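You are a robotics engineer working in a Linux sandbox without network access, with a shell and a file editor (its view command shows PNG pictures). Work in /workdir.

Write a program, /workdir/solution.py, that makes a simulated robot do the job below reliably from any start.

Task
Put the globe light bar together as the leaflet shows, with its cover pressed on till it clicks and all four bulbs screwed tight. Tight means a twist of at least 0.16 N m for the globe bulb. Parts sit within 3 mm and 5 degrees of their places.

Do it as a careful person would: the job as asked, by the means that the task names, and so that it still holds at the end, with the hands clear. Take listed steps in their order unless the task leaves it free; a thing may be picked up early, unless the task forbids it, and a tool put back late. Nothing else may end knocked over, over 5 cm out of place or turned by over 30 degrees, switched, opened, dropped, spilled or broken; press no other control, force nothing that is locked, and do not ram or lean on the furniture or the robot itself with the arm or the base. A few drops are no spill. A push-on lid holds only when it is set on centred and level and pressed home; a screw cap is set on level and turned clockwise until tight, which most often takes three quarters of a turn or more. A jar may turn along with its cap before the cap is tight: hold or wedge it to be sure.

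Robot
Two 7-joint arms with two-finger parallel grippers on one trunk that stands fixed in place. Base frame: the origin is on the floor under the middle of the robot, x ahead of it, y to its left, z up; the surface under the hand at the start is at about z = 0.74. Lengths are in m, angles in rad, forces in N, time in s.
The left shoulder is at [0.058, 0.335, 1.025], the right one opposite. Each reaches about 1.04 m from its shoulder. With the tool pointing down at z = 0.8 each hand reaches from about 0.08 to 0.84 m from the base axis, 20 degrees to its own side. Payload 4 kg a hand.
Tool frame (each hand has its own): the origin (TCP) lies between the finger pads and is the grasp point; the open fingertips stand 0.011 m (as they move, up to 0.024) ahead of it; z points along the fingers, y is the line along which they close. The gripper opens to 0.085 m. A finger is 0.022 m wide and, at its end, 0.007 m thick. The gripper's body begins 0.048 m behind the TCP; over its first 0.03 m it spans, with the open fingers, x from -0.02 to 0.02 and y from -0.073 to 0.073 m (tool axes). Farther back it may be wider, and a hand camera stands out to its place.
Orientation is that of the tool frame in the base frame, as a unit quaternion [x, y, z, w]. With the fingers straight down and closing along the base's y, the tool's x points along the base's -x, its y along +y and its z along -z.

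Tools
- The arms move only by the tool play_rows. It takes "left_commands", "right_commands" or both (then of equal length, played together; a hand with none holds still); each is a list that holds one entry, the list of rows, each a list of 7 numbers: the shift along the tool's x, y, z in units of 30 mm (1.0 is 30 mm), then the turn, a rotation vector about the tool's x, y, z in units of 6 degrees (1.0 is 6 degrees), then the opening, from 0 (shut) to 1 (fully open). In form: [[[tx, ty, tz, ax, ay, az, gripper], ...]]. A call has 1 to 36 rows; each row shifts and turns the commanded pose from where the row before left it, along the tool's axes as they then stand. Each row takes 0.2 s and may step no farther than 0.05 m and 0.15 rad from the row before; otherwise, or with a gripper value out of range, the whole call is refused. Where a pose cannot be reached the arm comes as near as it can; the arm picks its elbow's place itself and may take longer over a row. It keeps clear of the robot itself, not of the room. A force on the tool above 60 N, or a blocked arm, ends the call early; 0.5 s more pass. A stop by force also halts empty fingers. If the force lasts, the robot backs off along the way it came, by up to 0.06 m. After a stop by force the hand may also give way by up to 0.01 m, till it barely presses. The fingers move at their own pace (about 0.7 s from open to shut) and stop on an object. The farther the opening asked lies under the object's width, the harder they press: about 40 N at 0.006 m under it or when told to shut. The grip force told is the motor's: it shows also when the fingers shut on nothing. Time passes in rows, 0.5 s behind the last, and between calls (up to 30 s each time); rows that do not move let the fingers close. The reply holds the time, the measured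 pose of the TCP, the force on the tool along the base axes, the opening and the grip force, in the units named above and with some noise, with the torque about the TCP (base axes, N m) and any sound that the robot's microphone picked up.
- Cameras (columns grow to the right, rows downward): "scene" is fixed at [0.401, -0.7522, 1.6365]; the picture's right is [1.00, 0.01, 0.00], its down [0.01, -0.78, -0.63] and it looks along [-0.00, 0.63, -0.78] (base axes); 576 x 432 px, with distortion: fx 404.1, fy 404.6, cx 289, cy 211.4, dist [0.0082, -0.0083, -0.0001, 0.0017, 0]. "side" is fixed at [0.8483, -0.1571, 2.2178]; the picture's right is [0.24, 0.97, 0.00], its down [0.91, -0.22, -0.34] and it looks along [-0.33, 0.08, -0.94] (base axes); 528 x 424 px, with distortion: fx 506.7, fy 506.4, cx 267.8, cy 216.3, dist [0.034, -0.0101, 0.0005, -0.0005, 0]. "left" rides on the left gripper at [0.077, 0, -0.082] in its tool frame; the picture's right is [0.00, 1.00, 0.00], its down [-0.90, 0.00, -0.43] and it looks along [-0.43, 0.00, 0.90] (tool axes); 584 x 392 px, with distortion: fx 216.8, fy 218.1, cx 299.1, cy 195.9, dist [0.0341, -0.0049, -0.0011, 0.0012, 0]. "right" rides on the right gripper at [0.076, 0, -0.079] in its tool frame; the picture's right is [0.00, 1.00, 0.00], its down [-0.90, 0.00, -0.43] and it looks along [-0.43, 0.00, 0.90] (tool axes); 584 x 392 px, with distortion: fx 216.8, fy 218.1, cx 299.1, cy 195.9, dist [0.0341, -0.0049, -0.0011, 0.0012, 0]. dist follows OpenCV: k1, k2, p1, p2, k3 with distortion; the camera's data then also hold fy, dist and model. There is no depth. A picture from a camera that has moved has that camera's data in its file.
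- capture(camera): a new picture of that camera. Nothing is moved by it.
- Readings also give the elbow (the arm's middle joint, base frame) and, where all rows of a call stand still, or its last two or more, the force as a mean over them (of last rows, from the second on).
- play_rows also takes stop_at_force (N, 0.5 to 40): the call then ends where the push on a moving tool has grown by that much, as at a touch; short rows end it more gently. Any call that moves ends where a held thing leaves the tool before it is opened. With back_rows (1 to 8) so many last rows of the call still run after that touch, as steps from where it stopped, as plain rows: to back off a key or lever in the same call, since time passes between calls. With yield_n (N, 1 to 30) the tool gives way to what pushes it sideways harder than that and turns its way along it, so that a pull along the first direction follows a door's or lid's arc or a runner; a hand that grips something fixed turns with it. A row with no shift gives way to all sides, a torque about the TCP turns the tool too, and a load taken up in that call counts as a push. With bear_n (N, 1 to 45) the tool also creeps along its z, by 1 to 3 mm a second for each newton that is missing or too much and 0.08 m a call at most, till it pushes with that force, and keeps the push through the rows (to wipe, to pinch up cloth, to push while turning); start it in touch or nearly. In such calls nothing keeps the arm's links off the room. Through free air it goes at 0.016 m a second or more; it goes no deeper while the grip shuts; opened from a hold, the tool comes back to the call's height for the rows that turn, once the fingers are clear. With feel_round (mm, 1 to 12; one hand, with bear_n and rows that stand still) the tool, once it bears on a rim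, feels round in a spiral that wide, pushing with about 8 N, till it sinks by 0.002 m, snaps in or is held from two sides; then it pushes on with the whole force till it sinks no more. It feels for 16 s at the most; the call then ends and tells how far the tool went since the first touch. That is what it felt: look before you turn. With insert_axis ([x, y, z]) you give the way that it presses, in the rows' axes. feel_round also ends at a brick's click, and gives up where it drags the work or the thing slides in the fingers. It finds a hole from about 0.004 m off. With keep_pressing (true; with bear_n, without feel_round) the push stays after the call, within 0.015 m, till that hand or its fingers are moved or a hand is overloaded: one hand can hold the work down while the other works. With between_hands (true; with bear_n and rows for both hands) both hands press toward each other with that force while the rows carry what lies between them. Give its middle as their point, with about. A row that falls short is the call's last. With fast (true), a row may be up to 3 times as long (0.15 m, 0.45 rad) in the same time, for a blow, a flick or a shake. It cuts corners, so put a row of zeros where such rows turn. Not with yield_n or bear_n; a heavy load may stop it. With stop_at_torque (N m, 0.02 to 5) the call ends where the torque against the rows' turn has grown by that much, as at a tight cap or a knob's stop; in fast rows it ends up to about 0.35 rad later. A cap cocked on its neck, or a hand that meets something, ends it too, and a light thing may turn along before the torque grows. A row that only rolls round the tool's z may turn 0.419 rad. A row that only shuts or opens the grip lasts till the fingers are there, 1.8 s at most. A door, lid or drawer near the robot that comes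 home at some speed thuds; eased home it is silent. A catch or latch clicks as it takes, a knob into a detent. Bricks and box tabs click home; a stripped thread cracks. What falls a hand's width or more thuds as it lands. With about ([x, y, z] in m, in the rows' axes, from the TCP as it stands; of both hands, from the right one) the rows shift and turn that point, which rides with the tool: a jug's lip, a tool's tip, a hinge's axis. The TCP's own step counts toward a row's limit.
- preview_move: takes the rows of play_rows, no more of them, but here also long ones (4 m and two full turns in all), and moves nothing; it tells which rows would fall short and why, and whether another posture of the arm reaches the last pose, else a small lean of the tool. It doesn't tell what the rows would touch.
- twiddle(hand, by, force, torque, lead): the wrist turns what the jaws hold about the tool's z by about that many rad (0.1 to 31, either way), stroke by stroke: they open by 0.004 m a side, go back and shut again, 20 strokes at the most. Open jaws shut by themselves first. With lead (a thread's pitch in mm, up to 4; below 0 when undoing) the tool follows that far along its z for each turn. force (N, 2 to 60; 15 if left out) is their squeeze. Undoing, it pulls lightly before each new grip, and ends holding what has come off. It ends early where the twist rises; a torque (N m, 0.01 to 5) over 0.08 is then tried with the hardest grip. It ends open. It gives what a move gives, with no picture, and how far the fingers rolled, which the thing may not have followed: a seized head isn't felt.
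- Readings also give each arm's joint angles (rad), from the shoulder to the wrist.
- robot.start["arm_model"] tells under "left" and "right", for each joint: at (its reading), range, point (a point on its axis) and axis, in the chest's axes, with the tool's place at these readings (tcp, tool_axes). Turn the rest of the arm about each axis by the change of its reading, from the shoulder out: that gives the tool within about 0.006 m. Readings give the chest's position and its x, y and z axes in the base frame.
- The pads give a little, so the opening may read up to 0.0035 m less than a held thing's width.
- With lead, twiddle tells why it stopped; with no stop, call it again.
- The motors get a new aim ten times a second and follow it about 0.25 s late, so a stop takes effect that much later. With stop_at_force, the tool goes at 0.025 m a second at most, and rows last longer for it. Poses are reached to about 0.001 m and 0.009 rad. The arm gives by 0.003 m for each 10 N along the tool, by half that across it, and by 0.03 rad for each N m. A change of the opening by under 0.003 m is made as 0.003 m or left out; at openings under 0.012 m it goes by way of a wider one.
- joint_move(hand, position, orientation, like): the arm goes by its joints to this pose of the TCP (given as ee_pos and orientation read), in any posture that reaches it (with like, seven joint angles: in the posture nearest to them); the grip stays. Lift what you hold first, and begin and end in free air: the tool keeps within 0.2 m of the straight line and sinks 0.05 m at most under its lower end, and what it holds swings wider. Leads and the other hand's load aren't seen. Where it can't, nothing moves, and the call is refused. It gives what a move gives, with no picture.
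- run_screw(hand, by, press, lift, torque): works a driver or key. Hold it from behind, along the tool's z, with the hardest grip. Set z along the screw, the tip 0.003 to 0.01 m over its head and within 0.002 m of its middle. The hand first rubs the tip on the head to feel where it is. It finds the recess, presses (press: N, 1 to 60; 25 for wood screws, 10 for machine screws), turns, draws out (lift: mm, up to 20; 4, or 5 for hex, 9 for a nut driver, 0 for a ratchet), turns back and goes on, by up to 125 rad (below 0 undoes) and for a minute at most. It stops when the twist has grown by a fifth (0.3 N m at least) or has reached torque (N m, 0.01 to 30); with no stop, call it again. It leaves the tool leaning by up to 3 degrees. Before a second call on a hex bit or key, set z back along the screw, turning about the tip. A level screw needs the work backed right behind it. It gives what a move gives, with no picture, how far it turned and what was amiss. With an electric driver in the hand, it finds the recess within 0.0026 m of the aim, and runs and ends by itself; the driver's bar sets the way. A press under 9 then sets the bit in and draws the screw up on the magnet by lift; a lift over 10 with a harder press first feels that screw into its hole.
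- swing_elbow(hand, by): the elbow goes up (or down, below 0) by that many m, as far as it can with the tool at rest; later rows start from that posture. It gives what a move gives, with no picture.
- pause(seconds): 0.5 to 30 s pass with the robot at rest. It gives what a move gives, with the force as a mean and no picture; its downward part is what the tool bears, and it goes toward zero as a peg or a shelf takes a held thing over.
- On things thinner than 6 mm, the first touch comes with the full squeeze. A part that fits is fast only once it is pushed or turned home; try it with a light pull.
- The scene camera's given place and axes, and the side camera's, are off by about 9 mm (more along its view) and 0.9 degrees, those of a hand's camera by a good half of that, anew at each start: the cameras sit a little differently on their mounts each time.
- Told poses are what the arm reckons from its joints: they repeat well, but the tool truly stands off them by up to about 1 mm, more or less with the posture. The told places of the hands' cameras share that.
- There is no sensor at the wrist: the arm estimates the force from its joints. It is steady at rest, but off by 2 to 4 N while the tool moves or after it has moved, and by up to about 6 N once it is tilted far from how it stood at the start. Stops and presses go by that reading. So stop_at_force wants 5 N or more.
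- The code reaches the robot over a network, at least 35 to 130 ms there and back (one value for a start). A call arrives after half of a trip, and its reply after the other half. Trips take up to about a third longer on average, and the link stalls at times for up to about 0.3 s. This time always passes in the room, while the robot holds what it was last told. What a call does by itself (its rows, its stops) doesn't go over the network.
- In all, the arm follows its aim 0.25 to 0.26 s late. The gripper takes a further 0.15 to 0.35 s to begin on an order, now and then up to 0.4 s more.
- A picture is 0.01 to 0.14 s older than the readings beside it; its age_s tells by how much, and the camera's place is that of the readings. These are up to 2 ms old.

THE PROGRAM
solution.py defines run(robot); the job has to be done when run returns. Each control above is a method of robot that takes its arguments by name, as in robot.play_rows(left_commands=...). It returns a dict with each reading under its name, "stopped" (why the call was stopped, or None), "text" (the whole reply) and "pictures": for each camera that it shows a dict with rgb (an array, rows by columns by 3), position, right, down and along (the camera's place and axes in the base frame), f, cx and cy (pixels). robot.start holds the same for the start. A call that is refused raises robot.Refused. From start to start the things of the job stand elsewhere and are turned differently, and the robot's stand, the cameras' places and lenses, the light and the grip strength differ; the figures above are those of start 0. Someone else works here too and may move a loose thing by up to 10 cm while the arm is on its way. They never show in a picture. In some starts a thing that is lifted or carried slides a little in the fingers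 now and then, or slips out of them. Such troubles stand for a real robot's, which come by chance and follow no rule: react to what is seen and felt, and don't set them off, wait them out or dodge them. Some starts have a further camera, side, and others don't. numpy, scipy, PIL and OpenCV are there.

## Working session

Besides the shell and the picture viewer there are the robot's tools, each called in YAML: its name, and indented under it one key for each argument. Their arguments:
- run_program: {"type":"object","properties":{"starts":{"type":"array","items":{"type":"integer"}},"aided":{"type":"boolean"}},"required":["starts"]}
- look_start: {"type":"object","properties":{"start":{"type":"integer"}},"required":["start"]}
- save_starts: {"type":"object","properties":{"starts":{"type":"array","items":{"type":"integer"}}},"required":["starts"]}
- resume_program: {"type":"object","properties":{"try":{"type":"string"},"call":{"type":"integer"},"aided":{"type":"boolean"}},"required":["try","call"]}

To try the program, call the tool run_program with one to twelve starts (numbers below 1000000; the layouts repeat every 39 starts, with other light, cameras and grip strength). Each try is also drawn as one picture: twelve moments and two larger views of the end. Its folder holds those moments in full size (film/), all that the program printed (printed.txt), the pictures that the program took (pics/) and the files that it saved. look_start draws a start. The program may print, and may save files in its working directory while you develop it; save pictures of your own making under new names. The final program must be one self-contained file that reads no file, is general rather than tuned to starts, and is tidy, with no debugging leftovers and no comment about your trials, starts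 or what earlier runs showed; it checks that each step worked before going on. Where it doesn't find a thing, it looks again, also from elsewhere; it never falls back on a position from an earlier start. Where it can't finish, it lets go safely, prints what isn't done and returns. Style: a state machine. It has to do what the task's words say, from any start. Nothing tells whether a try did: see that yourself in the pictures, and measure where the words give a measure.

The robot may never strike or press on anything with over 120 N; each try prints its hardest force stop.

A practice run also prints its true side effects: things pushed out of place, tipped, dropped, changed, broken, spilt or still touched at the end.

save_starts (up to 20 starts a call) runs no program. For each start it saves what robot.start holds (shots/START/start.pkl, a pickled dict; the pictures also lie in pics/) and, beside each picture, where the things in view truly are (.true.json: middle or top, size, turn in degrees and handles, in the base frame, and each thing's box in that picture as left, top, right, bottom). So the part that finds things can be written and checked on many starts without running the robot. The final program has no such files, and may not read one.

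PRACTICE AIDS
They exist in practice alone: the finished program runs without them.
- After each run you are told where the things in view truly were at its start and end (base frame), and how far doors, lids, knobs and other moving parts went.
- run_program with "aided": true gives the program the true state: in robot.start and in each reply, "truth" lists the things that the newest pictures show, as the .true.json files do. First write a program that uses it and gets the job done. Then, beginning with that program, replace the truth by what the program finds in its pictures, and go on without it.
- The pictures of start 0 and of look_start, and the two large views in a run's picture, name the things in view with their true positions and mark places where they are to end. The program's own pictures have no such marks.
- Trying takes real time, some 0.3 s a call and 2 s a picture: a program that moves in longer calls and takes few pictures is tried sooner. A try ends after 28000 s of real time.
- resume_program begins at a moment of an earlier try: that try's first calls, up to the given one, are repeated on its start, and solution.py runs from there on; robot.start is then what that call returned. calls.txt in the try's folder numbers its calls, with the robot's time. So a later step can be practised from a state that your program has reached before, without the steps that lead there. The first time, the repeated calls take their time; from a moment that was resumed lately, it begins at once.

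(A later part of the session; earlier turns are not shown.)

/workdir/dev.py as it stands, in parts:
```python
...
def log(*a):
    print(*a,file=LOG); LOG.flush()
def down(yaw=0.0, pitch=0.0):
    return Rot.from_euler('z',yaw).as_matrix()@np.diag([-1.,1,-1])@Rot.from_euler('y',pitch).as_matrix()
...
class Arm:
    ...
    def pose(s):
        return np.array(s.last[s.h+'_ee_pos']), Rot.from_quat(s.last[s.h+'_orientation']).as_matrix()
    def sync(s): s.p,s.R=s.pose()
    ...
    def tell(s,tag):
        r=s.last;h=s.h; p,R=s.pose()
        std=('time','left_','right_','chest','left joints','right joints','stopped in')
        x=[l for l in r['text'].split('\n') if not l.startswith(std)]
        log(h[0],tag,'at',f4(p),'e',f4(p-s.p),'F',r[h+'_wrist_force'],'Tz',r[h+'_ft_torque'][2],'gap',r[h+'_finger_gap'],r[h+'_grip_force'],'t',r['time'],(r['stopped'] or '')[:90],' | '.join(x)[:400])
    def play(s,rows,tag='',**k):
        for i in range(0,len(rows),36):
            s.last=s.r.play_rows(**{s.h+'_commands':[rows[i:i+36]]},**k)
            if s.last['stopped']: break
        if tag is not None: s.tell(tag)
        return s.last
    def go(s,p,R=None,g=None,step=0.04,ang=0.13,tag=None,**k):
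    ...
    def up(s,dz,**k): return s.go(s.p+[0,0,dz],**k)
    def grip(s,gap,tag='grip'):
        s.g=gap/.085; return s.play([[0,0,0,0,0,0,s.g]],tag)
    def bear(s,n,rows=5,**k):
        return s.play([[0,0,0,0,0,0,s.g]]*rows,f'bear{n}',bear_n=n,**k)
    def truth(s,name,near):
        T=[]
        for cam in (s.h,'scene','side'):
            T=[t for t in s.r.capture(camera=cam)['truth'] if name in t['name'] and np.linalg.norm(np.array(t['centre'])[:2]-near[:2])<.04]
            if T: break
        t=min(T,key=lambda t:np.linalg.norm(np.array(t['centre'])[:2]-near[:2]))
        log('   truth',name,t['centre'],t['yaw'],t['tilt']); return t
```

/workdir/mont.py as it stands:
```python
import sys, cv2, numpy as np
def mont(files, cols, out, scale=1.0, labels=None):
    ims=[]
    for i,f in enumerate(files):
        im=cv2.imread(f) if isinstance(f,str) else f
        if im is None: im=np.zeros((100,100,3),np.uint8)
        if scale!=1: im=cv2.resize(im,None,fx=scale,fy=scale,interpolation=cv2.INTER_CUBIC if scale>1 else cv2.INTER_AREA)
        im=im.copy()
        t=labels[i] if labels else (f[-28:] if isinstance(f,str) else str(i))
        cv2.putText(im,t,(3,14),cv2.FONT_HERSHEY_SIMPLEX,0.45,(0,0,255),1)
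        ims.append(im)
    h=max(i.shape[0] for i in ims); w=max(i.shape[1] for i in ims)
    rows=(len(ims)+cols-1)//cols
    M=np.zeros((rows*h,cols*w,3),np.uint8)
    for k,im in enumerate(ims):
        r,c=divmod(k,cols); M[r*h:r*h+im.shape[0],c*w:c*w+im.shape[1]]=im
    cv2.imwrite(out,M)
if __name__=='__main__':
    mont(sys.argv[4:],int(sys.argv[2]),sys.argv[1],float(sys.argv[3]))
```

View /workdir/v/a.png

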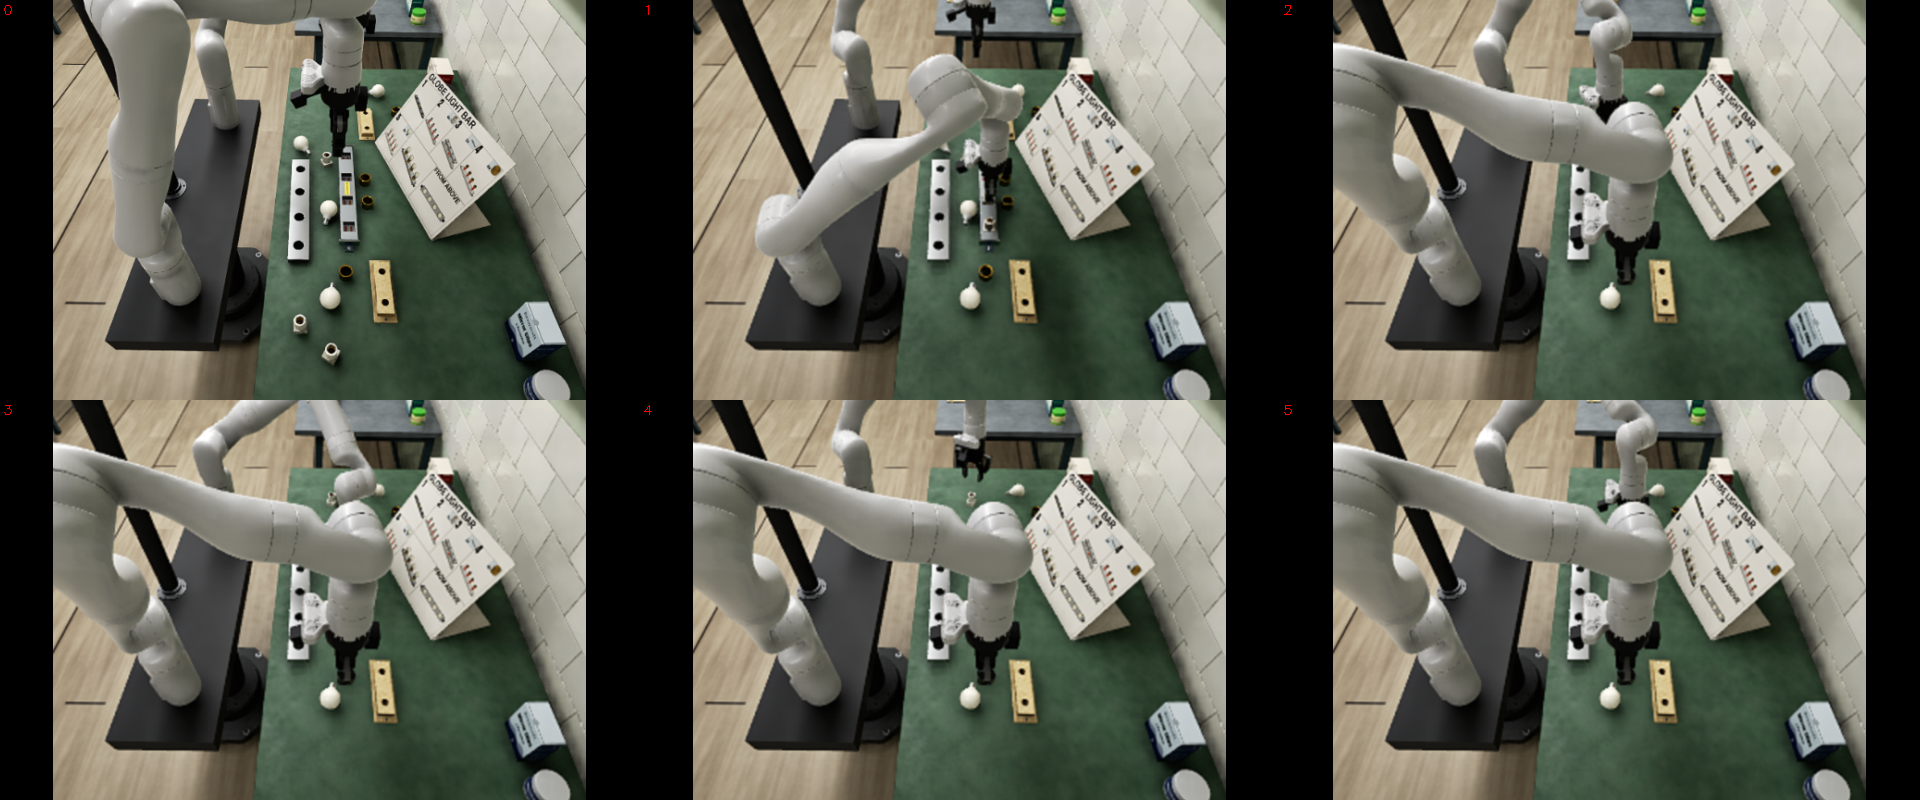

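```bash
cd /workdir; sed -i 's/<.04\]/<.12]/' dev.py; cat > solution.py <<'E'
import sys; sys.path.insert(0,'/workdir')
from dev import *
def run(robot):
    L,R=Arm(robot,'left'),Arm(robot,'right')
    L.go([.45,.40,1.0],down(0))
    for a,xy,yaw,k,off in((R,[.363,-.4215],5,-1.5,[0,0]),(R,[.435,-.485],-29,-.5,[0,0]),(L,[.425,.122],24,.5,[0,0]),(L,[.443,.448],63,1.5,[0,0])):
        if a is L and k==.5: R.go([.45,-.4,1.0],down(0))
        a.go([*xy,.87],down(np.radians(yaw)),g=.6); t=a.truth('porc',a.p)
        if np.linalg.norm(np.array(xy)-t['centre'][:2])>.004:
            xy=t['centre'][:2]; yaw=yaw+(t['yaw']-yaw+45)%90-45; a.go([*xy,.87],down(np.radians(yaw)))
        a.go([*xy,.785]); a.grip(.017,None)
        a.up(.06)
        q=np.array([.4884,.095*k,.814]); a.go(q+[0,0,.035],down(0)); a.go(q)
        r=a.up(-.03,step=.003,stop_at_force=8,tag='touch')
        a.grip(.045,None); a.up(.07)
    L.go([.45,.40,1.0],down(0))
    a=R
    a.go([.345,-.0635,.87],down(np.radians(-88.5)),g=1); a.go([.345,-.0635,.766],tag='down'); a.grip(.045)
    a.up(.07,tag='up'); a.truth('cover',a.p)
    q=np.array([.4888,0.0005,.836]); a.go(q,down(np.radians(-90))); q[2]=.822; a.go(q,tag='over'); t=a.truth('cover',q)
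    a.up(-.06,step=.003,stop_at_force=8,tag='touch'); a.truth('cover',q)
    a.up(-.015,step=.002,stop_at_force=15,tag='touch15'); a.truth('cover',q)
    a.grip(.08); a.up(.06,tag='up'); a.truth('cover',q)
    a.grip(0.0)
    a.go([.488,0,.80]); a.up(-.03,step=.003,stop_at_force=8,tag='touch'); a.truth('cover',q)
    for f in (15,25,35,45):
        a.bear(f,rows=10); a.truth('cover',q)
    a.up(.06); a.sync(); a.go([.488,0,.86],down(0),g=.7);robot.capture(camera='right')
E
```

```text
(no output)
```

run_program:
  starts: [0]
  aided: true

```text
start 0: the program ran to its end; ended at 107 s after 73 calls; force stops 0; side effects: none; picture: runs/009_start0/film.png
truly, at the start (base frame, m): porcelain lampholder middle [0.443, 0.448, 0.762], turned 153.0 degrees; brass sleeve middle [0.545, 0.042, 0.753], turned 93.0 degrees; porcelain lampholder middle [0.425, 0.122, 0.762], turned 24.0 degrees; brass sleeve middle [0.685, 0.386, 0.753], turned -73.0 degrees; porcelain lampholder middle [0.363, -0.423, 0.762], turned -175.0 degrees; brass sleeve middle [0.547, -0.051, 0.753], turned 144.0 degrees; porcelain lampholder middle [0.435, -0.487, 0.762], turned 61.0 degrees; brass sleeve middle [0.474, -0.285, 0.753], turned 102.0 degrees; chrome cover middle [0.345, -0.065, 0.75], turned -88.0 degrees; globe bulb middle [0.346, 0.185, 0.76], turned -49.0 degrees; globe bulb middle [0.613, 0.504, 0.76], turned 168.0 degrees; globe bulb middle [0.428, -0.097, 0.76], turned -103.0 degrees; globe bulb middle [0.435, -0.348, 0.76], turned 81.0 degrees; light bar leaflet middle [0.747, 0.055, 0.873], turned -73.0 degrees
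truly, at the end (base frame, m): porcelain lampholder middle [0.488, 0.142, 0.766], turned 89.0 degrees; brass sleeve middle [0.545, 0.042, 0.753], turned 93.0 degrees; porcelain lampholder middle [0.488, 0.047, 0.766], turned 0.0 degrees; brass sleeve middle [0.685, 0.386, 0.753], turned -73.0 degrees; porcelain lampholder middle [0.488, -0.142, 0.766], turned -180.0 degrees; brass sleeve middle [0.547, -0.051, 0.753], turned 144.0 degrees; porcelain lampholder middle [0.488, -0.047, 0.766], turned 90.0 degrees; brass sleeve middle [0.474, -0.285, 0.753], turned 102.0 degrees; chrome cover middle [0.488, 0.0, 0.753], turned -90.0 degrees; globe bulb middle [0.346, 0.185, 0.76], turned -49.0 degrees; globe bulb middle [0.613, 0.504, 0.76], turned 168.0 degrees; globe bulb middle [0.428, -0.097, 0.76], turned -103.0 degrees; globe bulb middle [0.435, -0.348, 0.76], turned 81.0 degrees; light bar leaflet middle [0.747, 0.055, 0.873], turned -73.0 degrees
```

```bash
cd /workdir; cat runs/009*/log.txt | sed 's/the force on the tool changed by as much as was asked; the//'; tail -2 runs/009*/calls.txt
```

```text
   truth porc [0.363, -0.423, 0.762] -175.0 0
r touch at 487.8 -142.2 788.8 e -0.6 0.3 4.8 F [-0.1, -0.6, 1.4] Tz -0.03 gap 0.0269 33.9 t 14.5 stopped in row 11 (right hand):  
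   truth porc [0.435, -0.487, 0.762] 61.0 0
r touch at 487.4 -47.0 788.5 e -1.0 0.5 4.5 F [0.2, -2.4, 2.3] Tz 0.0 gap 0.0269 35.9 t 29.4 stopped in row 11 (right hand):  
   truth porc [0.425, 0.122, 0.762] 24.0 0
l touch at 488.3 47.9 789.0 e -0.1 0.4 5.0 F [0.6, -1.5, 1.5] Tz 0.07 gap 0.0269 33.7 t 48.6 stopped in row 11 (left hand):   
l off at 441.6 448.7 868.6 e -1.4 0.7 -1.4 F [-0.9, -1.6, 0.6] Tz -0.02 gap 0.0507 0.1 t 54.2  
   truth porc [0.443, 0.448, 0.762] 153.0 0
l touch at 489.5 141.3 805.0 e 1.1 -1.2 21.0 F [0.0, -0.8, 1.8] Tz 0.14 gap 0.0269 35.7 t 65.1 stopped in row 6 (left hand):  c 
r down at 344.9 -64.4 765.1 e -0.1 -0.9 -0.9 F [-0.5, -1.0, 0.5] Tz -0.02 gap 0.0847 0.0 t 74.2  
r grip at 344.7 -64.5 765.5 e -0.3 -1.0 -0.5 F [-0.5, -0.7, 1.4] Tz -0.04 gap 0.0561 39.9 t 75.6  
r up at 345.6 -64.5 835.9 e 0.6 -1.0 -0.1 F [-0.7, 0.1, -2.5] Tz -0.03 gap 0.0561 39.9 t 76.6  
   truth cover [0.346, -0.065, 0.821] -88.0 0
r over at 490.2 -0.2 821.6 e 1.4 -0.7 -0.4 F [0.4, -1.9, -0.2] Tz 0.03 gap 0.0561 40.0 t 78.8  
   truth cover [0.49, -0.001, 0.806] -90.0 0
r touch at 488.4 0.1 768.8 e -0.4 -0.4 6.8 F [-1.9, -0.6, 1.5] Tz 0.2 gap 0.0561 39.8 t 83.4 stopped in row 20 (right hand):  
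   truth cover [0.489, 0.0, 0.754] -90.0 0
r touch15 at 488.0 0.3 767.4 e -0.8 -0.2 13.6 F [-2.8, -1.6, -0.7] Tz -0.03 gap 0.0561 40.1 t 85.2 stopped in row 6 (right hand):   heard: snap
   truth cover [0.488, 0.0, 0.753] -90.0 0
r grip at 489.1 -0.5 768.6 e 0.3 -1.0 1.2 F [0.6, -1.7, -1.5] Tz -0.12 gap 0.0802 0.0 t 86.6  
r up at 489.3 -0.5 828.7 e 0.5 -1.0 1.3 F [-0.9, -1.4, -0.8] Tz -0.06 gap 0.0802 0.0 t 87.6  
   truth cover [0.488, 0.0, 0.753] -90.0 0
r grip at 489.3 -0.4 828.5 e 0.5 -0.9 1.1 F [0.1, -1.4, -0.6] Tz 0.04 gap 0.0 31.8 t 89.2  
r touch at 488.6 -0.8 786.9 e 0.6 -0.8 16.9 F [0.3, -2.6, 2.0] Tz 0.15 gap 0.0 30.2 t 92.2 stopped in row 8 (right hand):   
   truth cover [0.488, 0.0, 0.753] -90.0 0
r bear15 at 488.6 -0.7 786.7 e 0.6 -0.7 -0.2 F [-3.3, -5.7, 15.3] Tz 0.16 gap 0.0 30.0 t 94.9  
   truth cover [0.488, 0.0, 0.753] -90.0 0
r bear25 at 488.6 -0.7 786.6 e 0.6 -0.7 -0.3 F [-5.9, -7.9, 24.2] Tz 0.16 gap 0.0 30.0 t 97.5  
   truth cover [0.488, 0.0, 0.753] -90.0 0
r bear35 at 488.6 -0.7 786.5 e 0.6 -0.7 -0.4 F [-9.3, -10.8, 36.5] Tz 0.14 gap 0.0 29.8 t 100.1  
   truth cover [0.488, 0.0, 0.753] -90.0 0
r bear45 at 488.6 -0.7 786.5 e 0.6 -0.7 -0.4 F [-11.8, -13.0, 45.2] Tz 0.17 gap 0.0 30.0 t 102.8  
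   truth cover [0.488, 0.0, 0.753] -90.0 0
r off at 489.1 -1.0 821.4 e 1.1 -1.0 -25.5 F [-0.8, -1.3, -0.3] Tz -0.06 gap 0.0 31.9 t 103.8  
72 107.0 s play_rows
73 107.0 s capture
```

```bash
cd /workdir; cat > solution.py <<'E'
import sys; sys.path.insert(0,'/workdir')
from dev import *
def run(robot):
    robot.start=robot.pause(seconds=.5)
    L,R=Arm(robot,'left'),Arm(robot,'right')
    a=R; a.R=down(0)
    for xy,k,off in (([.4748,-.284],-1.5,0),([.5472,-.049],-.5,.0012)):
        a.go([*xy,.85],down(0),g=.62); t=a.truth('sleeve',a.p)
        a.go([*xy,.773]); a.grip(.027); a.up(.06)
        q=np.array([.4885+off,.095*k+.001,.828]); a.go(q+[0,0,.015],down(0)); a.go(q,tag='over'); a.truth('sleeve',q)
        r=a.up(-.04,step=.003,stop_at_force=8,tag='touch'); a.truth('sleeve',q)
        a.grip(.05,None); a.up(.06); a.truth('sleeve',q)
    # bulb
    t=a.truth('bulb',np.array([.435,-.348])); ps=np.radians(t['yaw']); ax=np.array([np.cos(ps)*.934,np.sin(ps)*.934,-.358])
    c=np.array(t['centre'])+[0,.0015,0]-.0135*ax; log('globe',c)
    al=np.radians(35)
    Rg=down(ps-np.pi,-al)
    log(Rg.round(2))
    z=Rg[:,2]
    a.go([c[0],c[1],.88],down(0),g=1)
    a.go([c[0],c[1],.88],down(ps-np.pi)); a.go(c-.09*z,Rg,tag='pre'); robot.capture(camera='right'); a.go(c-.007*z,tag='in'); a.grip(.043); a.truth('bulb',c)
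    a.up(.08,tag='up'); a.truth('bulb',c)
    b=Rg.T@ax; log('axis in tool',b)
    Rr=down(ps-np.pi,np.radians(69)-al); log(Rr@b)
    h=np.array([.5683,-.3235-.042,.85])
    a.go(h-.007*Rr[:,2],Rr,tag='over'); a.truth('bulb',h)
    a.up(-.025); a.truth('bulb',h)
    a.up(-.04,step=.003,stop_at_force=6,tag='touch'); a.truth('bulb',h)
    a.grip(.07); a.truth('bulb',h); a.go(a.p-.06*Rr[:,2]); a.truth('bulb',h)
    a.go(h+[0,0,.03],down(0)); a.truth('bulb',h)
E
```

```text
(no output)
```

resume_program:
  try: "runs/009_start0"
  call: 72
  aided: true

```text
start 0: the program ran to its end; ended at 164 s after 49 calls; force stops 0; side effects: none; picture: runs/010_start0/film.png
truly, at the start (base frame, m): porcelain lampholder middle [0.443, 0.448, 0.762], turned 153.0 degrees; brass sleeve middle [0.545, 0.042, 0.753], turned 93.0 degrees; porcelain lampholder middle [0.425, 0.122, 0.762], turned 24.0 degrees; brass sleeve middle [0.685, 0.386, 0.753], turned -73.0 degrees; porcelain lampholder middle [0.363, -0.423, 0.762], turned -175.0 degrees; brass sleeve middle [0.547, -0.051, 0.753], turned 144.0 degrees; porcelain lampholder middle [0.435, -0.487, 0.762], turned 61.0 degrees; brass sleeve middle [0.474, -0.285, 0.753], turned 102.0 degrees; chrome cover middle [0.345, -0.065, 0.75], turned -88.0 degrees; globe bulb middle [0.346, 0.185, 0.76], turned -49.0 degrees; globe bulb middle [0.613, 0.504, 0.76], turned 168.0 degrees; globe bulb middle [0.428, -0.097, 0.76], turned -103.0 degrees; globe bulb middle [0.435, -0.348, 0.76], turned 81.0 degrees; light bar leaflet middle [0.747, 0.055, 0.873], turned -73.0 degrees
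truly, at the end (base frame, m): porcelain lampholder middle [0.488, 0.142, 0.766], turned 89.0 degrees; brass sleeve middle [0.545, 0.042, 0.753], turned 93.0 degrees; porcelain lampholder middle [0.488, 0.047, 0.766], turned 0.0 degrees; brass sleeve middle [0.685, 0.386, 0.753], turned -73.0 degrees; porcelain lampholder middle [0.488, -0.142, 0.766], turned 180.0 degrees; brass sleeve middle [0.489, -0.047, 0.776], turned 143.0 degrees; porcelain lampholder middle [0.488, -0.047, 0.766], turned 90.0 degrees; brass sleeve middle [0.489, -0.141, 0.776], turned 104.0 degrees; chrome cover middle [0.488, 0.0, 0.753], turned -90.0 degrees; globe bulb middle [0.346, 0.185, 0.76], turned -49.0 degrees; globe bulb middle [0.613, 0.504, 0.76], turned 168.0 degrees; globe bulb middle [0.428, -0.097, 0.76], turned -103.0 degrees; globe bulb middle [0.57, -0.357, 0.795], turned -99.0 degrees; mirror clip carton middle [0.88, -0.448, 0.8], turned -88.0 degrees; metal polish pot cap middle [0.883, -0.559, 0.792], turned -82.0 degrees; metal polish pot middle [0.883, -0.559, 0.768], turned -82.0 degrees
```

```bash
cd /workdir; cat runs/010*/log.txt | sed 's/the force on the tool changed by as much as was asked; the//'; tail -2 runs/010*/calls.txt; ls runs/010*/pics | grep right.png | tr '\n' ' '
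```

```text
   truth sleeve [0.474, -0.285, 0.753] 102.0 0
r grip at 473.7 -283.9 773.3 e -1.1 0.1 0.3 F [-0.7, -0.2, -1.0] Tz -0.01 gap 0.0343 38.6 t 113.0  
r over at 488.4 -141.5 828.0 e -0.1 0.0 0.0 F [0.7, -0.6, 1.3] Tz -0.02 gap 0.0343 39.2 t 117.8  
   truth sleeve [0.489, -0.141, 0.808] 104.0 0
r touch at 487.6 -141.5 796.4 e -0.9 0.0 8.4 F [-0.9, -0.7, 1.1] Tz 0.0 gap 0.0343 38.8 t 121.2 stopped in row 14 (right hand):  
   truth sleeve [0.489, -0.141, 0.776] 104.0 0
   truth sleeve [0.489, -0.141, 0.776] 104.0 0
   truth sleeve [0.547, -0.051, 0.753] 144.0 0
r grip at 547.2 -49.4 772.6 e 0.0 -0.4 -0.4 F [-0.4, -2.5, -0.6] Tz -0.07 gap 0.0354 39.0 t 129.0  
r over at 489.5 -46.0 828.4 e -0.2 0.5 0.4 F [-0.9, -2.4, -1.1] Tz -0.04 gap 0.0354 39.2 t 131.7  
   truth sleeve [0.489, -0.046, 0.808] 143.0 0
r touch at 489.3 -46.8 796.1 e -0.4 -0.3 8.1 F [1.0, -1.7, 0.7] Tz 0.06 gap 0.0354 38.7 t 135.1 stopped in row 14 (right hand):  
   truth sleeve [0.489, -0.047, 0.776] 143.0 0
   truth sleeve [0.489, -0.047, 0.776] 143.0 0
   truth bulb [0.435, -0.348, 0.76] 81.0 69
globe [ 0.43302752 -0.35895376  0.764833  ]
[[ 0.13  0.99 -0.09]
 [ 0.81 -0.16 -0.57]
 [-0.57  0.   -0.82]]
r pre at 439.8 -309.0 837.7 e -1.3 -1.0 -0.9 F [-0.2, -2.6, 0.0] Tz 0.05 gap 0.0853 0.1 t 145.6  
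r in at 433.3 -354.4 769.9 e -0.4 0.6 -0.7 F [-0.2, -2.1, -1.7] Tz -0.08 gap 0.0853 0.0 t 147.6  
r grip at 432.8 -353.9 770.0 e -0.9 1.1 -0.6 F [-0.4, -1.7, -1.6] Tz -0.03 gap 0.0496 30.3 t 149.2  
   truth bulb [0.434, -0.348, 0.76] 82.0 69
r up at 433.4 -354.4 849.3 e -0.3 0.6 -1.3 F [1.3, -1.7, -0.5] Tz -0.2 gap 0.0496 30.6 t 150.9  
   truth bulb [0.435, -0.348, 0.839] 82.0 69
axis in tool [ 9.70428374e-01  1.50035736e-18 -2.42463960e-01]
[0.10464487 0.66070173 0.74366839]
r over at 567.2 -369.8 855.0 e -0.5 -0.4 -0.8 F [0.5, 0.2, 0.1] Tz 0.1 gap 0.0496 30.7 t 153.6  
   truth bulb [0.569, -0.359, 0.859] -100.0 134
   truth bulb [0.569, -0.358, 0.834] -100.0 134
r touch at 567.3 -369.2 789.9 e -0.4 0.2 -0.9 F [-0.7, 0.1, 2.9] Tz 0.02 gap 0.0496 29.8 t 157.9  
   truth bulb [0.57, -0.358, 0.795] -100.0 133
r grip at 567.3 -369.0 788.7 e -0.4 0.4 -2.1 F [-0.4, -1.4, 0.8] Tz 0.13 gap 0.0707 0.0 t 159.3  
   truth bulb [0.57, -0.357, 0.795] -99.0 133
   truth bulb [0.57, -0.357, 0.795] -99.0 133
   truth bulb [0.57, -0.357, 0.795] -99.0 133
120 164.0 s play_rows
121 164.0 s capture
094_right.png 101_right.png 104_right.png 107_right.png 109_right.png 116_right.png 118_right.png 122_right.png 123_right.png 128_right.png 131_right.png 133_right.png 136_right.png 138_right.png 140_right.png 142_right.png 144_right.png 147_right.png 
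```

```bash
cd /workdir; cat > solution.py <<'E'
import sys; sys.path.insert(0,'/workdir')
from dev import *
def run(robot):
    robot.start=robot.pause(seconds=.5)
    L,R=Arm(robot,'left'),Arm(robot,'right')
    a=R; a.R=down(0)
    t=a.truth('bulb',np.array([.435,-.348])); ps=np.radians(t['yaw']); ax=np.array([np.cos(ps)*.934,np.sin(ps)*.934,-.358])
    c=np.array(t['centre'])+[0,.0015,0]-.0135*ax; log('globe',c)
    al=np.radians(35)
    Rg=down(ps-np.pi,al)
    z=Rg[:,2]
    a.go([c[0],c[1],.88],down(0),g=1)
    a.go([c[0],c[1],.88],down(ps-np.pi)); a.go(c-.09*z,Rg,tag='pre'); robot.capture(camera='right'); a.go(c-.007*z,tag='in'); a.grip(.043); a.truth('bulb',c)
    a.up(.08,tag='up'); a.truth('bulb',c)
    b=Rg.T@ax; log('axis in tool',b)
    Rr=down(ps-np.pi,al-np.radians(69)); log(Rr@b)
    h=np.array([.5683,-.3235-.042,.85])
    a.go(h-.007*Rr[:,2],Rr,tag='over'); a.truth('bulb',h)
    a.up(-.025); a.truth('bulb',h)
    a.up(-.04,step=.003,stop_at_force=6,tag='touch'); a.truth('bulb',h)
    a.grip(.07); a.truth('bulb',h); a.go(a.p-.06*Rr[:,2]); a.truth('bulb',h)
    a.go(h+[0,0,.03],down(0)); t=a.truth('bulb',h)
    h[2]=t['centre'][2]+.0135+.007
    a.go(h,tag='down'); a.grip(.043); a.truth('bulb',h); a.up(.075); a.truth('bulb',h)
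    q=np.array([.4885,-.1415,.875]); a.go(q,down(-1.57)); q[2]=.853; a.go(q,tag='over'); a.truth('bulb',q)
    a.up(-.03,step=.002,stop_at_force=6,tag='touch'); a.truth('bulb',q)
    a.grip(.06); a.truth('bulb',q)
E
```

```text
(no output)
```

```bash
cd /workdir; sed -n 92,101p runs/010*/calls.txt | tr '\n' ';'
```

```text
92 131.0 s play_rows;93 131.7 s play_rows;94 131.8 s capture;95 135.1 s play_rows;96 135.2 s capture;97 136.5 s play_rows;98 137.5 s play_rows;99 137.6 s capture;100 137.6 s capture;101 139.9 s play_rows;
```

resume_program:
  try: "runs/010_start0"
  call: 99
  aided: true

```text
start 0: the program ran to its end; ended at 172 s after 35 calls; force stops 0; side effects: none; picture: runs/011_start0/film.png
truly, at the start (base frame, m): porcelain lampholder middle [0.443, 0.448, 0.762], turned 153.0 degrees; brass sleeve middle [0.545, 0.042, 0.753], turned 93.0 degrees; porcelain lampholder middle [0.425, 0.122, 0.762], turned 24.0 degrees; brass sleeve middle [0.685, 0.386, 0.753], turned -73.0 degrees; porcelain lampholder middle [0.363, -0.423, 0.762], turned -175.0 degrees; brass sleeve middle [0.547, -0.051, 0.753], turned 144.0 degrees; porcelain lampholder middle [0.435, -0.487, 0.762], turned 61.0 degrees; brass sleeve middle [0.474, -0.285, 0.753], turned 102.0 degrees; chrome cover middle [0.345, -0.065, 0.75], turned -88.0 degrees; globe bulb middle [0.346, 0.185, 0.76], turned -49.0 degrees; globe bulb middle [0.613, 0.504, 0.76], turned 168.0 degrees; globe bulb middle [0.428, -0.097, 0.76], turned -103.0 degrees; globe bulb middle [0.435, -0.348, 0.76], turned 81.0 degrees; light bar leaflet middle [0.747, 0.055, 0.873], turned -73.0 degrees
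truly, at the end (base frame, m): porcelain lampholder middle [0.488, 0.142, 0.766], turned 89.0 degrees; brass sleeve middle [0.545, 0.042, 0.753], turned 93.0 degrees; porcelain lampholder middle [0.488, 0.047, 0.766], turned 0.0 degrees; brass sleeve middle [0.685, 0.386, 0.753], turned -73.0 degrees; porcelain lampholder middle [0.488, -0.142, 0.766], turned 180.0 degrees; brass sleeve middle [0.489, -0.046, 0.776], turned 143.0 degrees; porcelain lampholder middle [0.488, -0.047, 0.766], turned 90.0 degrees; brass sleeve middle [0.493, -0.394, 0.753], turned -76.0 degrees; chrome cover middle [0.488, 0.0, 0.753], turned -90.0 degrees; globe bulb middle [0.346, 0.185, 0.76], turned -49.0 degrees; globe bulb middle [0.613, 0.504, 0.76], turned 168.0 degrees; globe bulb middle [0.428, -0.097, 0.76], turned -103.0 degrees; globe bulb middle [0.488, -0.142, 0.815], turned -11.0 degrees; light bar leaflet middle [0.747, 0.055, 0.873], turned -73.0 degrees
```

```bash
cd /workdir; cat runs/011*/log.txt | sed 's/the force on the tool changed by as much as was asked; the//'; tail -2 runs/011*/calls.txt; python3 - <<'E'
import glob,cv2,pickle
from mont import mont
fs=sorted(glob.glob('runs/011_start0/pics/*right.png'))[-13:]
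mont([cv2.imread(f)[60:360,130:470] for f in fs[1:]],4,'v/a.png',1.3)
E
```

```text
   truth bulb [0.435, -0.348, 0.76] 81.0 69
globe [ 0.43302752 -0.35895376  0.764833  ]
r pre at 423.6 -409.4 839.1 e -1.4 0.5 0.5 F [-1.8, 1.6, 1.1] Tz -0.04 gap 0.0853 0.1 t 144.7  
r in at 431.1 -362.4 770.8 e -1.3 0.5 0.2 F [-1.1, 1.0, 1.1] Tz 0.0 gap 0.0853 0.1 t 145.9  
r grip at 431.0 -362.4 771.0 e -1.4 0.5 0.4 F [-0.7, -0.1, 1.6] Tz -0.04 gap 0.0496 30.0 t 147.3  
   truth bulb [0.434, -0.347, 0.76] 85.0 69
r up at 430.2 -363.3 850.2 e -2.2 -0.4 -0.4 F [-0.7, 0.0, -0.9] Tz -0.06 gap 0.0496 29.8 t 148.3  
   truth bulb [0.433, -0.348, 0.84] 85.0 69
axis in tool [5.59747645e-01 1.50035736e-18 8.28976823e-01]
[ 7.72586317e-05  4.87791803e-04 -1.00025984e+00]
r over at 570.4 -362.3 856.3 e 1.5 -0.7 0.5 F [0.5, -0.8, 0.8] Tz -0.14 gap 0.0496 29.9 t 150.9  
   truth bulb [0.57, -0.366, 0.838] 82.0 1
   truth bulb [0.57, -0.366, 0.813] 82.0 1
r touch at 568.9 -361.8 815.0 e -0.0 -0.2 24.2 F [-0.9, -2.1, 0.9] Tz -0.18 gap 0.0496 29.8 t 154.1 stopped in row 8 (right hand):   
   truth bulb [0.569, -0.366, 0.797] 82.0 1
r grip at 569.8 -361.9 814.9 e 0.9 -0.3 -0.1 F [-0.8, -2.9, 0.2] Tz -0.05 gap 0.0707 0.0 t 155.3  
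   truth bulb [0.568, -0.367, 0.784] 79.0 1
   truth bulb [0.567, -0.366, 0.784] 79.0 1
   truth bulb [0.567, -0.367, 0.784] 79.0 0
r down at 568.8 -365.2 803.3 e 0.5 0.3 -1.2 F [0.4, -0.4, 0.4] Tz -0.03 gap 0.0707 0.0 t 161.0  
r grip at 568.7 -365.3 804.8 e 0.4 0.2 0.3 F [-0.1, -0.6, 2.8] Tz -0.06 gap 0.0496 31.2 t 162.9  
   truth bulb [0.567, -0.366, 0.784] 79.0 2
   truth bulb [0.568, -0.366, 0.859] 79.0 2
r over at 490.5 -141.2 854.0 e 2.0 0.3 1.0 F [-0.3, -0.9, -1.3] Tz 0.01 gap 0.0496 30.8 t 167.9  
   truth bulb [0.49, -0.14, 0.833] -11.0 2
r touch at 490.0 -143.5 836.6 e -0.5 -2.3 12.6 F [-1.2, -1.9, 0.7] Tz -0.04 gap 0.0496 30.6 t 170.8 stopped in row 11 (right hand):  
   truth bulb [0.49, -0.142, 0.815] -11.0 2
r grip at 490.4 -141.1 836.7 e -0.1 0.1 0.1 F [0.3, -1.9, 0.1] Tz 0.04 gap 0.0595 0.1 t 172.1  
   truth bulb [0.488, -0.142, 0.815] -11.0 0
133 172.1 s play_rows
134 172.2 s capture
```

View /workdir/v/a.png

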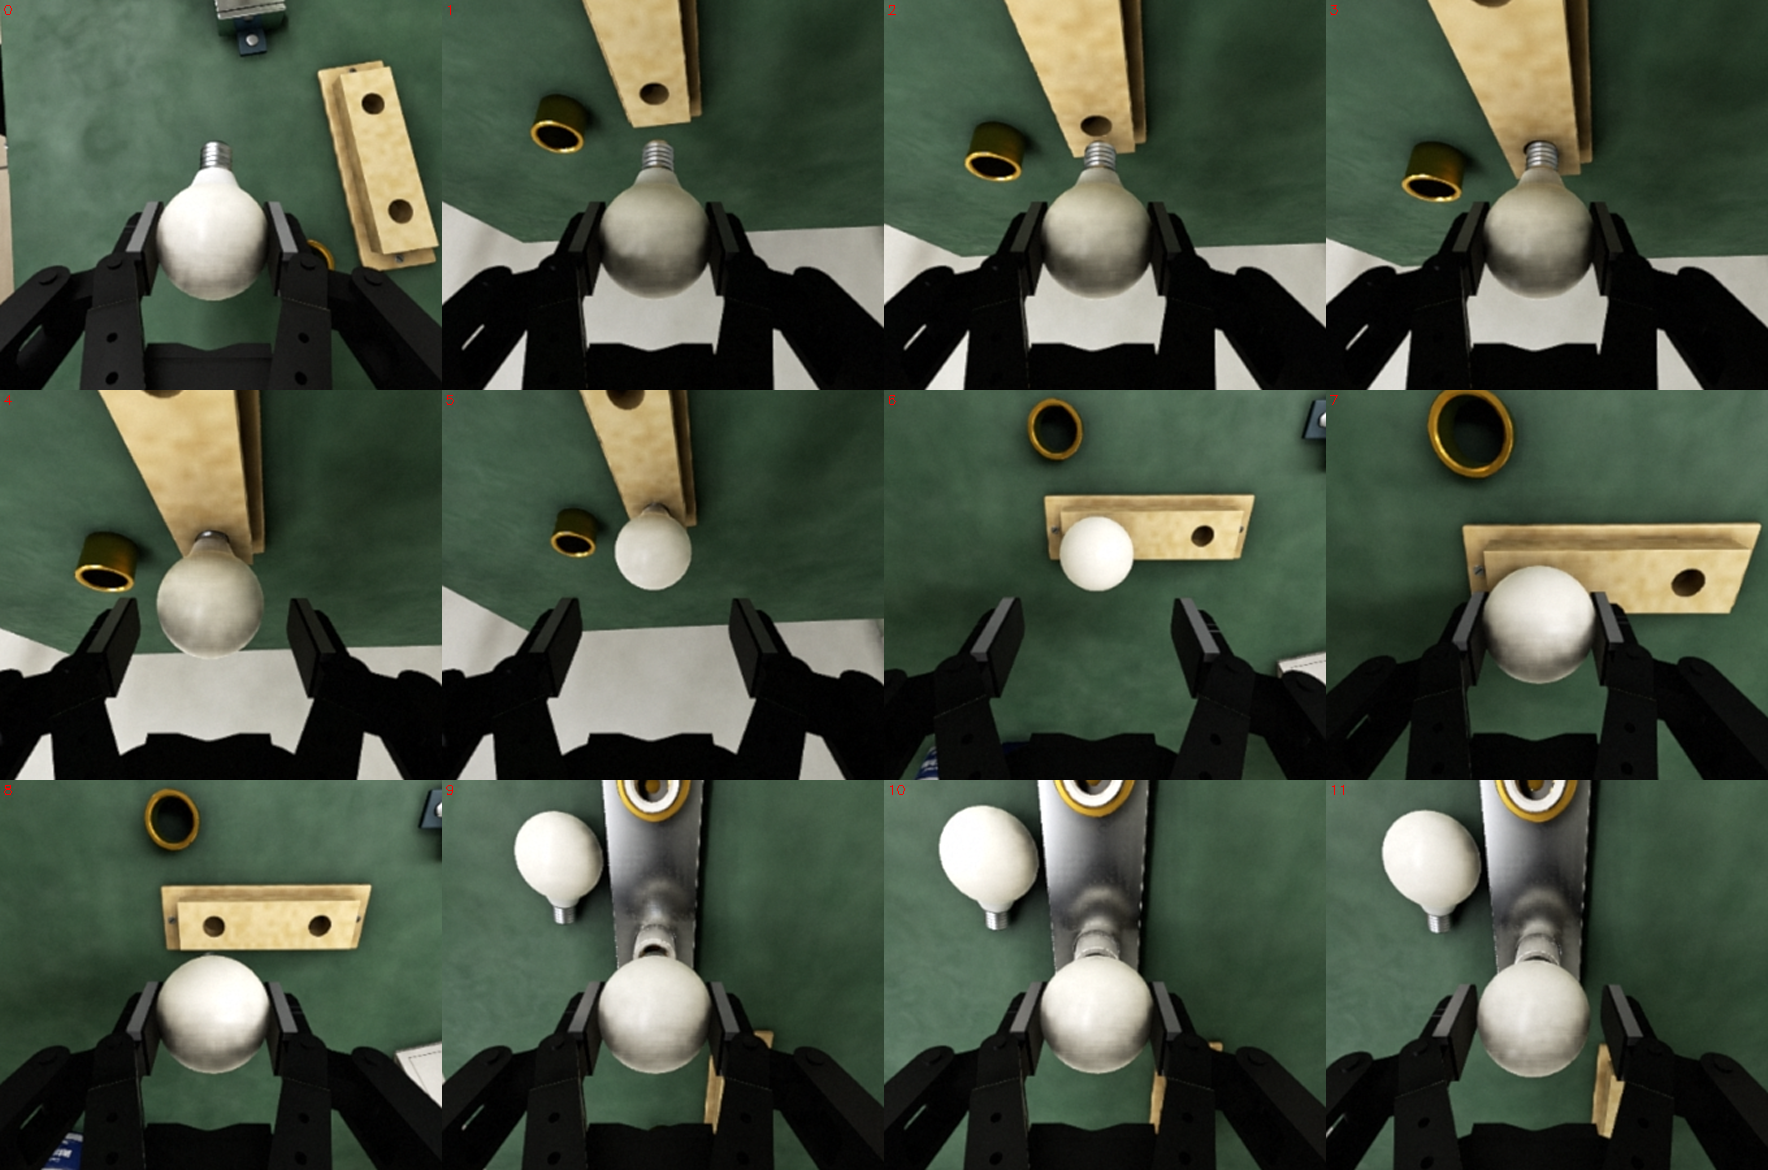

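```bash
cd /workdir; cat > solution.py <<'E'
import sys; sys.path.insert(0,'/workdir')
from dev import *
def run(robot):
    robot.start=robot.pause(seconds=.5)
    L,R=Arm(robot,'left'),Arm(robot,'right')
    a=R; q=a.p.copy(); a.truth('bulb',q)
    a.go([.4885,-.1412,.835],down(-1.57))
    for i in range(4):
        t=time.time()
        a.last=robot.twiddle(hand='right',by=6.3,force=15,torque=.22,lead=2.8); a.tell('tw'); log(a.last['right_joint angles'],a.last['right_orientation'],time.time()-t, list(a.last) if i==0 else ''); a.truth('bulb',q)
    log(a.last['text'])
E
```

```text
(no output)
```

resume_program:
  try: "runs/011_start0"
  call: 134
  aided: true

```text
start 0: the program ran to its end; ended at 287 s after 11 calls; force stops 0; side effects: none; picture: runs/012_start0/film.png
truly, at the start (base frame, m): porcelain lampholder middle [0.443, 0.448, 0.762], turned 153.0 degrees; brass sleeve middle [0.545, 0.042, 0.753], turned 93.0 degrees; porcelain lampholder middle [0.425, 0.122, 0.762], turned 24.0 degrees; brass sleeve middle [0.685, 0.386, 0.753], turned -73.0 degrees; porcelain lampholder middle [0.363, -0.423, 0.762], turned -175.0 degrees; brass sleeve middle [0.547, -0.051, 0.753], turned 144.0 degrees; porcelain lampholder middle [0.435, -0.487, 0.762], turned 61.0 degrees; brass sleeve middle [0.474, -0.285, 0.753], turned 102.0 degrees; chrome cover middle [0.345, -0.065, 0.75], turned -88.0 degrees; globe bulb middle [0.346, 0.185, 0.76], turned -49.0 degrees; globe bulb middle [0.613, 0.504, 0.76], turned 168.0 degrees; globe bulb middle [0.428, -0.097, 0.76], turned -103.0 degrees; globe bulb middle [0.435, -0.348, 0.76], turned 81.0 degrees; light bar leaflet middle [0.747, 0.055, 0.873], turned -73.0 degrees
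truly, at the end (base frame, m): porcelain lampholder middle [0.488, 0.142, 0.766], turned 89.0 degrees; brass sleeve middle [0.545, 0.042, 0.753], turned 93.0 degrees; porcelain lampholder middle [0.488, 0.047, 0.766], turned 0.0 degrees; brass sleeve middle [0.685, 0.386, 0.753], turned -73.0 degrees; porcelain lampholder middle [0.488, -0.143, 0.766], turned 178.0 degrees; brass sleeve middle [0.489, -0.046, 0.776], turned 143.0 degrees; porcelain lampholder middle [0.488, -0.047, 0.766], turned 90.0 degrees; brass sleeve middle [0.493, -0.394, 0.753], turned -76.0 degrees; chrome cover middle [0.488, 0.0, 0.753], turned -90.0 degrees; globe bulb middle [0.346, 0.185, 0.76], turned -49.0 degrees; globe bulb middle [0.613, 0.504, 0.76], turned 168.0 degrees; globe bulb middle [0.428, -0.097, 0.76], turned -103.0 degrees; globe bulb middle [0.488, -0.143, 0.807], turned -12.0 degrees; light bar leaflet middle [0.747, 0.055, 0.873], turned -73.0 degrees
```

```bash
cd /workdir; cat runs/012*/log.txt | grep -v -e ^left_ -e ^chest -e ^right_| sed 's/the force on the tool changed by as much as was asked; the//'; tail -2 runs/012*/calls.txt
```

```text
   truth bulb [0.488, -0.142, 0.815] -11.0 0
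r tw at 487.8 -143.3 832.2 e -0.7 -2.1 -2.8 F [-1.5, -0.8, -0.6] Tz 0.12 gap 0.0711 0.0 t 197.7  fingers rolled: 6.301 | strokes: 3
[0.77, 0.674, 0.56, 1.751, -0.457, 0.853, -1.583] [-0.703, 0.711, 0.001, -0.001] 25.152177810668945 ['stopped', 'text', 'time', 'left_ee_pos', 'left_orientation', 'left_wrist_force', 'left_mean force', 'left_ft_torque', 'left_finger_gap', 'left_grip_force', 'left_joint angles', 'left_elbow', 'right_ee_pos', 'right_orientation', 'right_wrist_force', 'right_mean force', 'right_ft_torque', 'right_finger_gap', 'right_grip_force', 'right_joint angles', 'right_elbow', 'chest position', 'chest axes', 'fingers rolled', 'strokes', 'truth', 'pictures']
   truth bulb [0.488, -0.143, 0.812] -12.0 0
r tw at 488.1 -141.9 830.6 e -0.4 -0.7 -4.4 F [-0.7, 0.1, -0.1] Tz 0.0 gap 0.0711 0.1 t 232.1  fingers rolled: 6.301 | strokes: 4
[0.744, 0.672, 0.517, 1.744, -0.426, 0.846, -1.635] [-0.695, 0.719, 0.002, -0.002] 34.71636199951172 
   truth bulb [0.488, -0.143, 0.81] -13.0 0
r tw at 488.4 -143.2 829.8 e -0.1 -2.0 -5.2 F [0.5, 0.2, -0.7] Tz -0.06 gap 0.0711 0.0 t 274.3 the twist at the wrist rose to the torque asked for fingers rolled: 5.672 | strokes: 5 | stopped: the twist at the wrist rose to the torque asked for
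[0.536, 0.641, 0.192, 1.728, -0.157, 0.803, -0.782] [0.967, -0.253, -0.005, 0.005] 39.6676082611084 
   truth bulb [0.488, -0.142, 0.807] -10.0 0
r tw at 488.5 -143.1 830.5 e 0.0 -1.9 -4.5 F [-0.4, -1.0, 1.3] Tz -0.04 gap 0.0711 0.1 t 287.2 the twist at the wrist rose to the torque asked for fingers rolled: 0.035 | strokes: 2 | stopped: the twist at the wrist rose to the torque asked for
[0.553, 0.641, 0.222, 1.73, -0.185, 0.806, -0.873] [0.951, -0.309, -0.006, 0.004] 12.587486743927002 
   truth bulb [0.488, -0.143, 0.807] -12.0 0
time: 287.2
fingers rolled: 0.035
strokes: 2
stopped: the twist at the wrist rose to the torque asked for
144 287.2 s twiddle
145 287.2 s capture
```

```bash
cd /workdir; cat > solution.py <<'E'
import sys; sys.path.insert(0,'/workdir')
from dev import *
def run(robot):
    robot.start=robot.pause(seconds=.5)
    L,R=Arm(robot,'left'),Arm(robot,'right')
    a=R; q=a.p.copy(); a.truth('bulb',q)
    def yaw():
        M=a.pose()[1]; return round(np.degrees(np.arctan2(M[1,0],M[0,0])),1)
    a.grip(.04); a.last=robot.pause(seconds=1); log(a.last['right_ft_torque'],yaw())
    for i in range(6):
        a.play([[0,0,0,0,0,.08,a.g]]*2,None); a.last=robot.pause(seconds=.5); log(a.last['right_ft_torque'],yaw(),a.last['right_grip_force']); a.truth('bulb',q)
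    a.grip(.07)
    for T in (.3,.4,.55,.8):
        a.last=robot.twiddle(hand='right',by=1.0,force=15,torque=T,lead=2.8); a.tell(f'tw{T}'); a.truth('bulb',q); a.truth('porc',q)
E
```

```text
(no output)
```

resume_program:
  try: "runs/012_start0"
  call: 145
  aided: true

```text
start 0: the program ran to its end; ended at 358 s after 35 calls; force stops 0; side effects: none; picture: runs/013_start0/film.png
truly, at the start (base frame, m): porcelain lampholder middle [0.443, 0.448, 0.762], turned 153.0 degrees; brass sleeve middle [0.545, 0.042, 0.753], turned 93.0 degrees; porcelain lampholder middle [0.425, 0.122, 0.762], turned 24.0 degrees; brass sleeve middle [0.685, 0.386, 0.753], turned -73.0 degrees; porcelain lampholder middle [0.363, -0.423, 0.762], turned -175.0 degrees; brass sleeve middle [0.547, -0.051, 0.753], turned 144.0 degrees; porcelain lampholder middle [0.435, -0.487, 0.762], turned 61.0 degrees; brass sleeve middle [0.474, -0.285, 0.753], turned 102.0 degrees; chrome cover middle [0.345, -0.065, 0.75], turned -88.0 degrees; globe bulb middle [0.346, 0.185, 0.76], turned -49.0 degrees; globe bulb middle [0.613, 0.504, 0.76], turned 168.0 degrees; globe bulb middle [0.428, -0.097, 0.76], turned -103.0 degrees; globe bulb middle [0.435, -0.348, 0.76], turned 81.0 degrees; light bar leaflet middle [0.747, 0.055, 0.873], turned -73.0 degrees
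truly, at the end (base frame, m): porcelain lampholder middle [0.488, 0.142, 0.766], turned 89.0 degrees; brass sleeve middle [0.545, 0.042, 0.753], turned 93.0 degrees; porcelain lampholder middle [0.488, 0.047, 0.766], turned 0.0 degrees; brass sleeve middle [0.685, 0.386, 0.753], turned -73.0 degrees; porcelain lampholder middle [0.488, -0.143, 0.766], turned -179.0 degrees; brass sleeve middle [0.489, -0.046, 0.776], turned 143.0 degrees; porcelain lampholder middle [0.488, -0.047, 0.766], turned 90.0 degrees; brass sleeve middle [0.493, -0.394, 0.753], turned -76.0 degrees; chrome cover middle [0.488, 0.0, 0.753], turned -90.0 degrees; globe bulb middle [0.346, 0.185, 0.76], turned -49.0 degrees; globe bulb middle [0.613, 0.504, 0.76], turned 168.0 degrees; globe bulb middle [0.428, -0.097, 0.76], turned -103.0 degrees; globe bulb middle [0.488, -0.143, 0.807], turned -9.0 degrees; light bar leaflet middle [0.747, 0.055, 0.873], turned -73.0 degrees
```

```bash
cd /workdir; cat runs/013*/log.txt | grep -v -e ^left_ -e ^chest -e ^right_| sed 's/the force on the tool changed by as much as was asked; the//'; tail -2 runs/013*/calls.txt
```

```text
   truth bulb [0.488, -0.143, 0.807] -12.0 0
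r grip at 488.4 -143.0 831.0 e 0.0 0.0 0.4 F [-0.5, -1.0, 1.6] Tz -0.05 gap 0.0496 38.5 t 290.2  
[0.08, -0.09, -0.05] -36.0
[0.09, -0.08, 0.1] -36.5 38.2
   truth bulb [0.488, -0.143, 0.807] -13.0 0
[0.06, -0.09, 0.41] -36.8 38.7
   truth bulb [0.488, -0.143, 0.807] -13.0 0
[0.07, -0.06, 0.88] -37.3 38.0
   truth bulb [0.488, -0.142, 0.807] -14.0 0
[0.19, -0.13, 0.95] -38.0 38.1
   truth bulb [0.488, -0.142, 0.807] -14.0 0
[0.18, -0.16, 1.09] -38.6 37.7
   truth bulb [0.488, -0.142, 0.807] -14.0 0
[0.01, -0.15, 1.09] -39.7 37.6
   truth bulb [0.488, -0.142, 0.807] -14.0 0
r grip at 488.2 -142.6 831.0 e -0.2 0.4 0.4 F [0.3, 0.1, -1.2] Tz 0.06 gap 0.0704 0.0 t 305.8  
r tw0.3 at 487.9 -142.3 831.4 e -0.5 0.7 0.8 F [-0.3, -0.9, -1.3] Tz 0.0 gap 0.0717 0.1 t 318.5 the twist at the wrist rose to the torque asked for fingers rolled: 0.035 | strokes: 2 | stopped: the twist at the wrist rose to the torque asked for
   truth bulb [0.488, -0.142, 0.807] -12.0 0
   truth porc [0.488, -0.142, 0.766] 179.0 0
r tw0.4 at 487.9 -142.4 832.2 e -0.5 0.6 1.6 F [1.4, -2.8, -0.5] Tz -0.08 gap 0.0717 0.0 t 331.4 the twist at the wrist rose to the torque asked for fingers rolled: 0.035 | strokes: 2 | stopped: the twist at the wrist rose to the torque asked for
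   truth bulb [0.488, -0.143, 0.807] -12.0 0
   truth porc [0.488, -0.143, 0.766] 179.0 0
r tw0.55 at 487.6 -142.0 833.1 e -0.8 1.0 2.5 F [0.2, -1.6, 0.4] Tz -0.09 gap 0.0717 0.1 t 344.6 the twist at the wrist rose to the torque asked for fingers rolled: 0.035 | strokes: 2 | stopped: the twist at the wrist rose to the torque asked for
   truth bulb [0.488, -0.143, 0.807] -11.0 0
   truth porc [0.488, -0.143, 0.766] -180.0 0
r tw0.8 at 487.3 -141.2 833.6 e -1.1 1.8 3.0 F [0.6, -1.3, -0.6] Tz -0.04 gap 0.0717 0.0 t 357.4 the twist at the wrist rose to the torque asked for fingers rolled: 0.035 | strokes: 2 | stopped: the twist at the wrist rose to the torque asked for
   truth bulb [0.488, -0.143, 0.807] -9.0 0
   truth porc [0.488, -0.143, 0.766] -179.0 0
179 357.5 s capture
180 357.5 s capture
```

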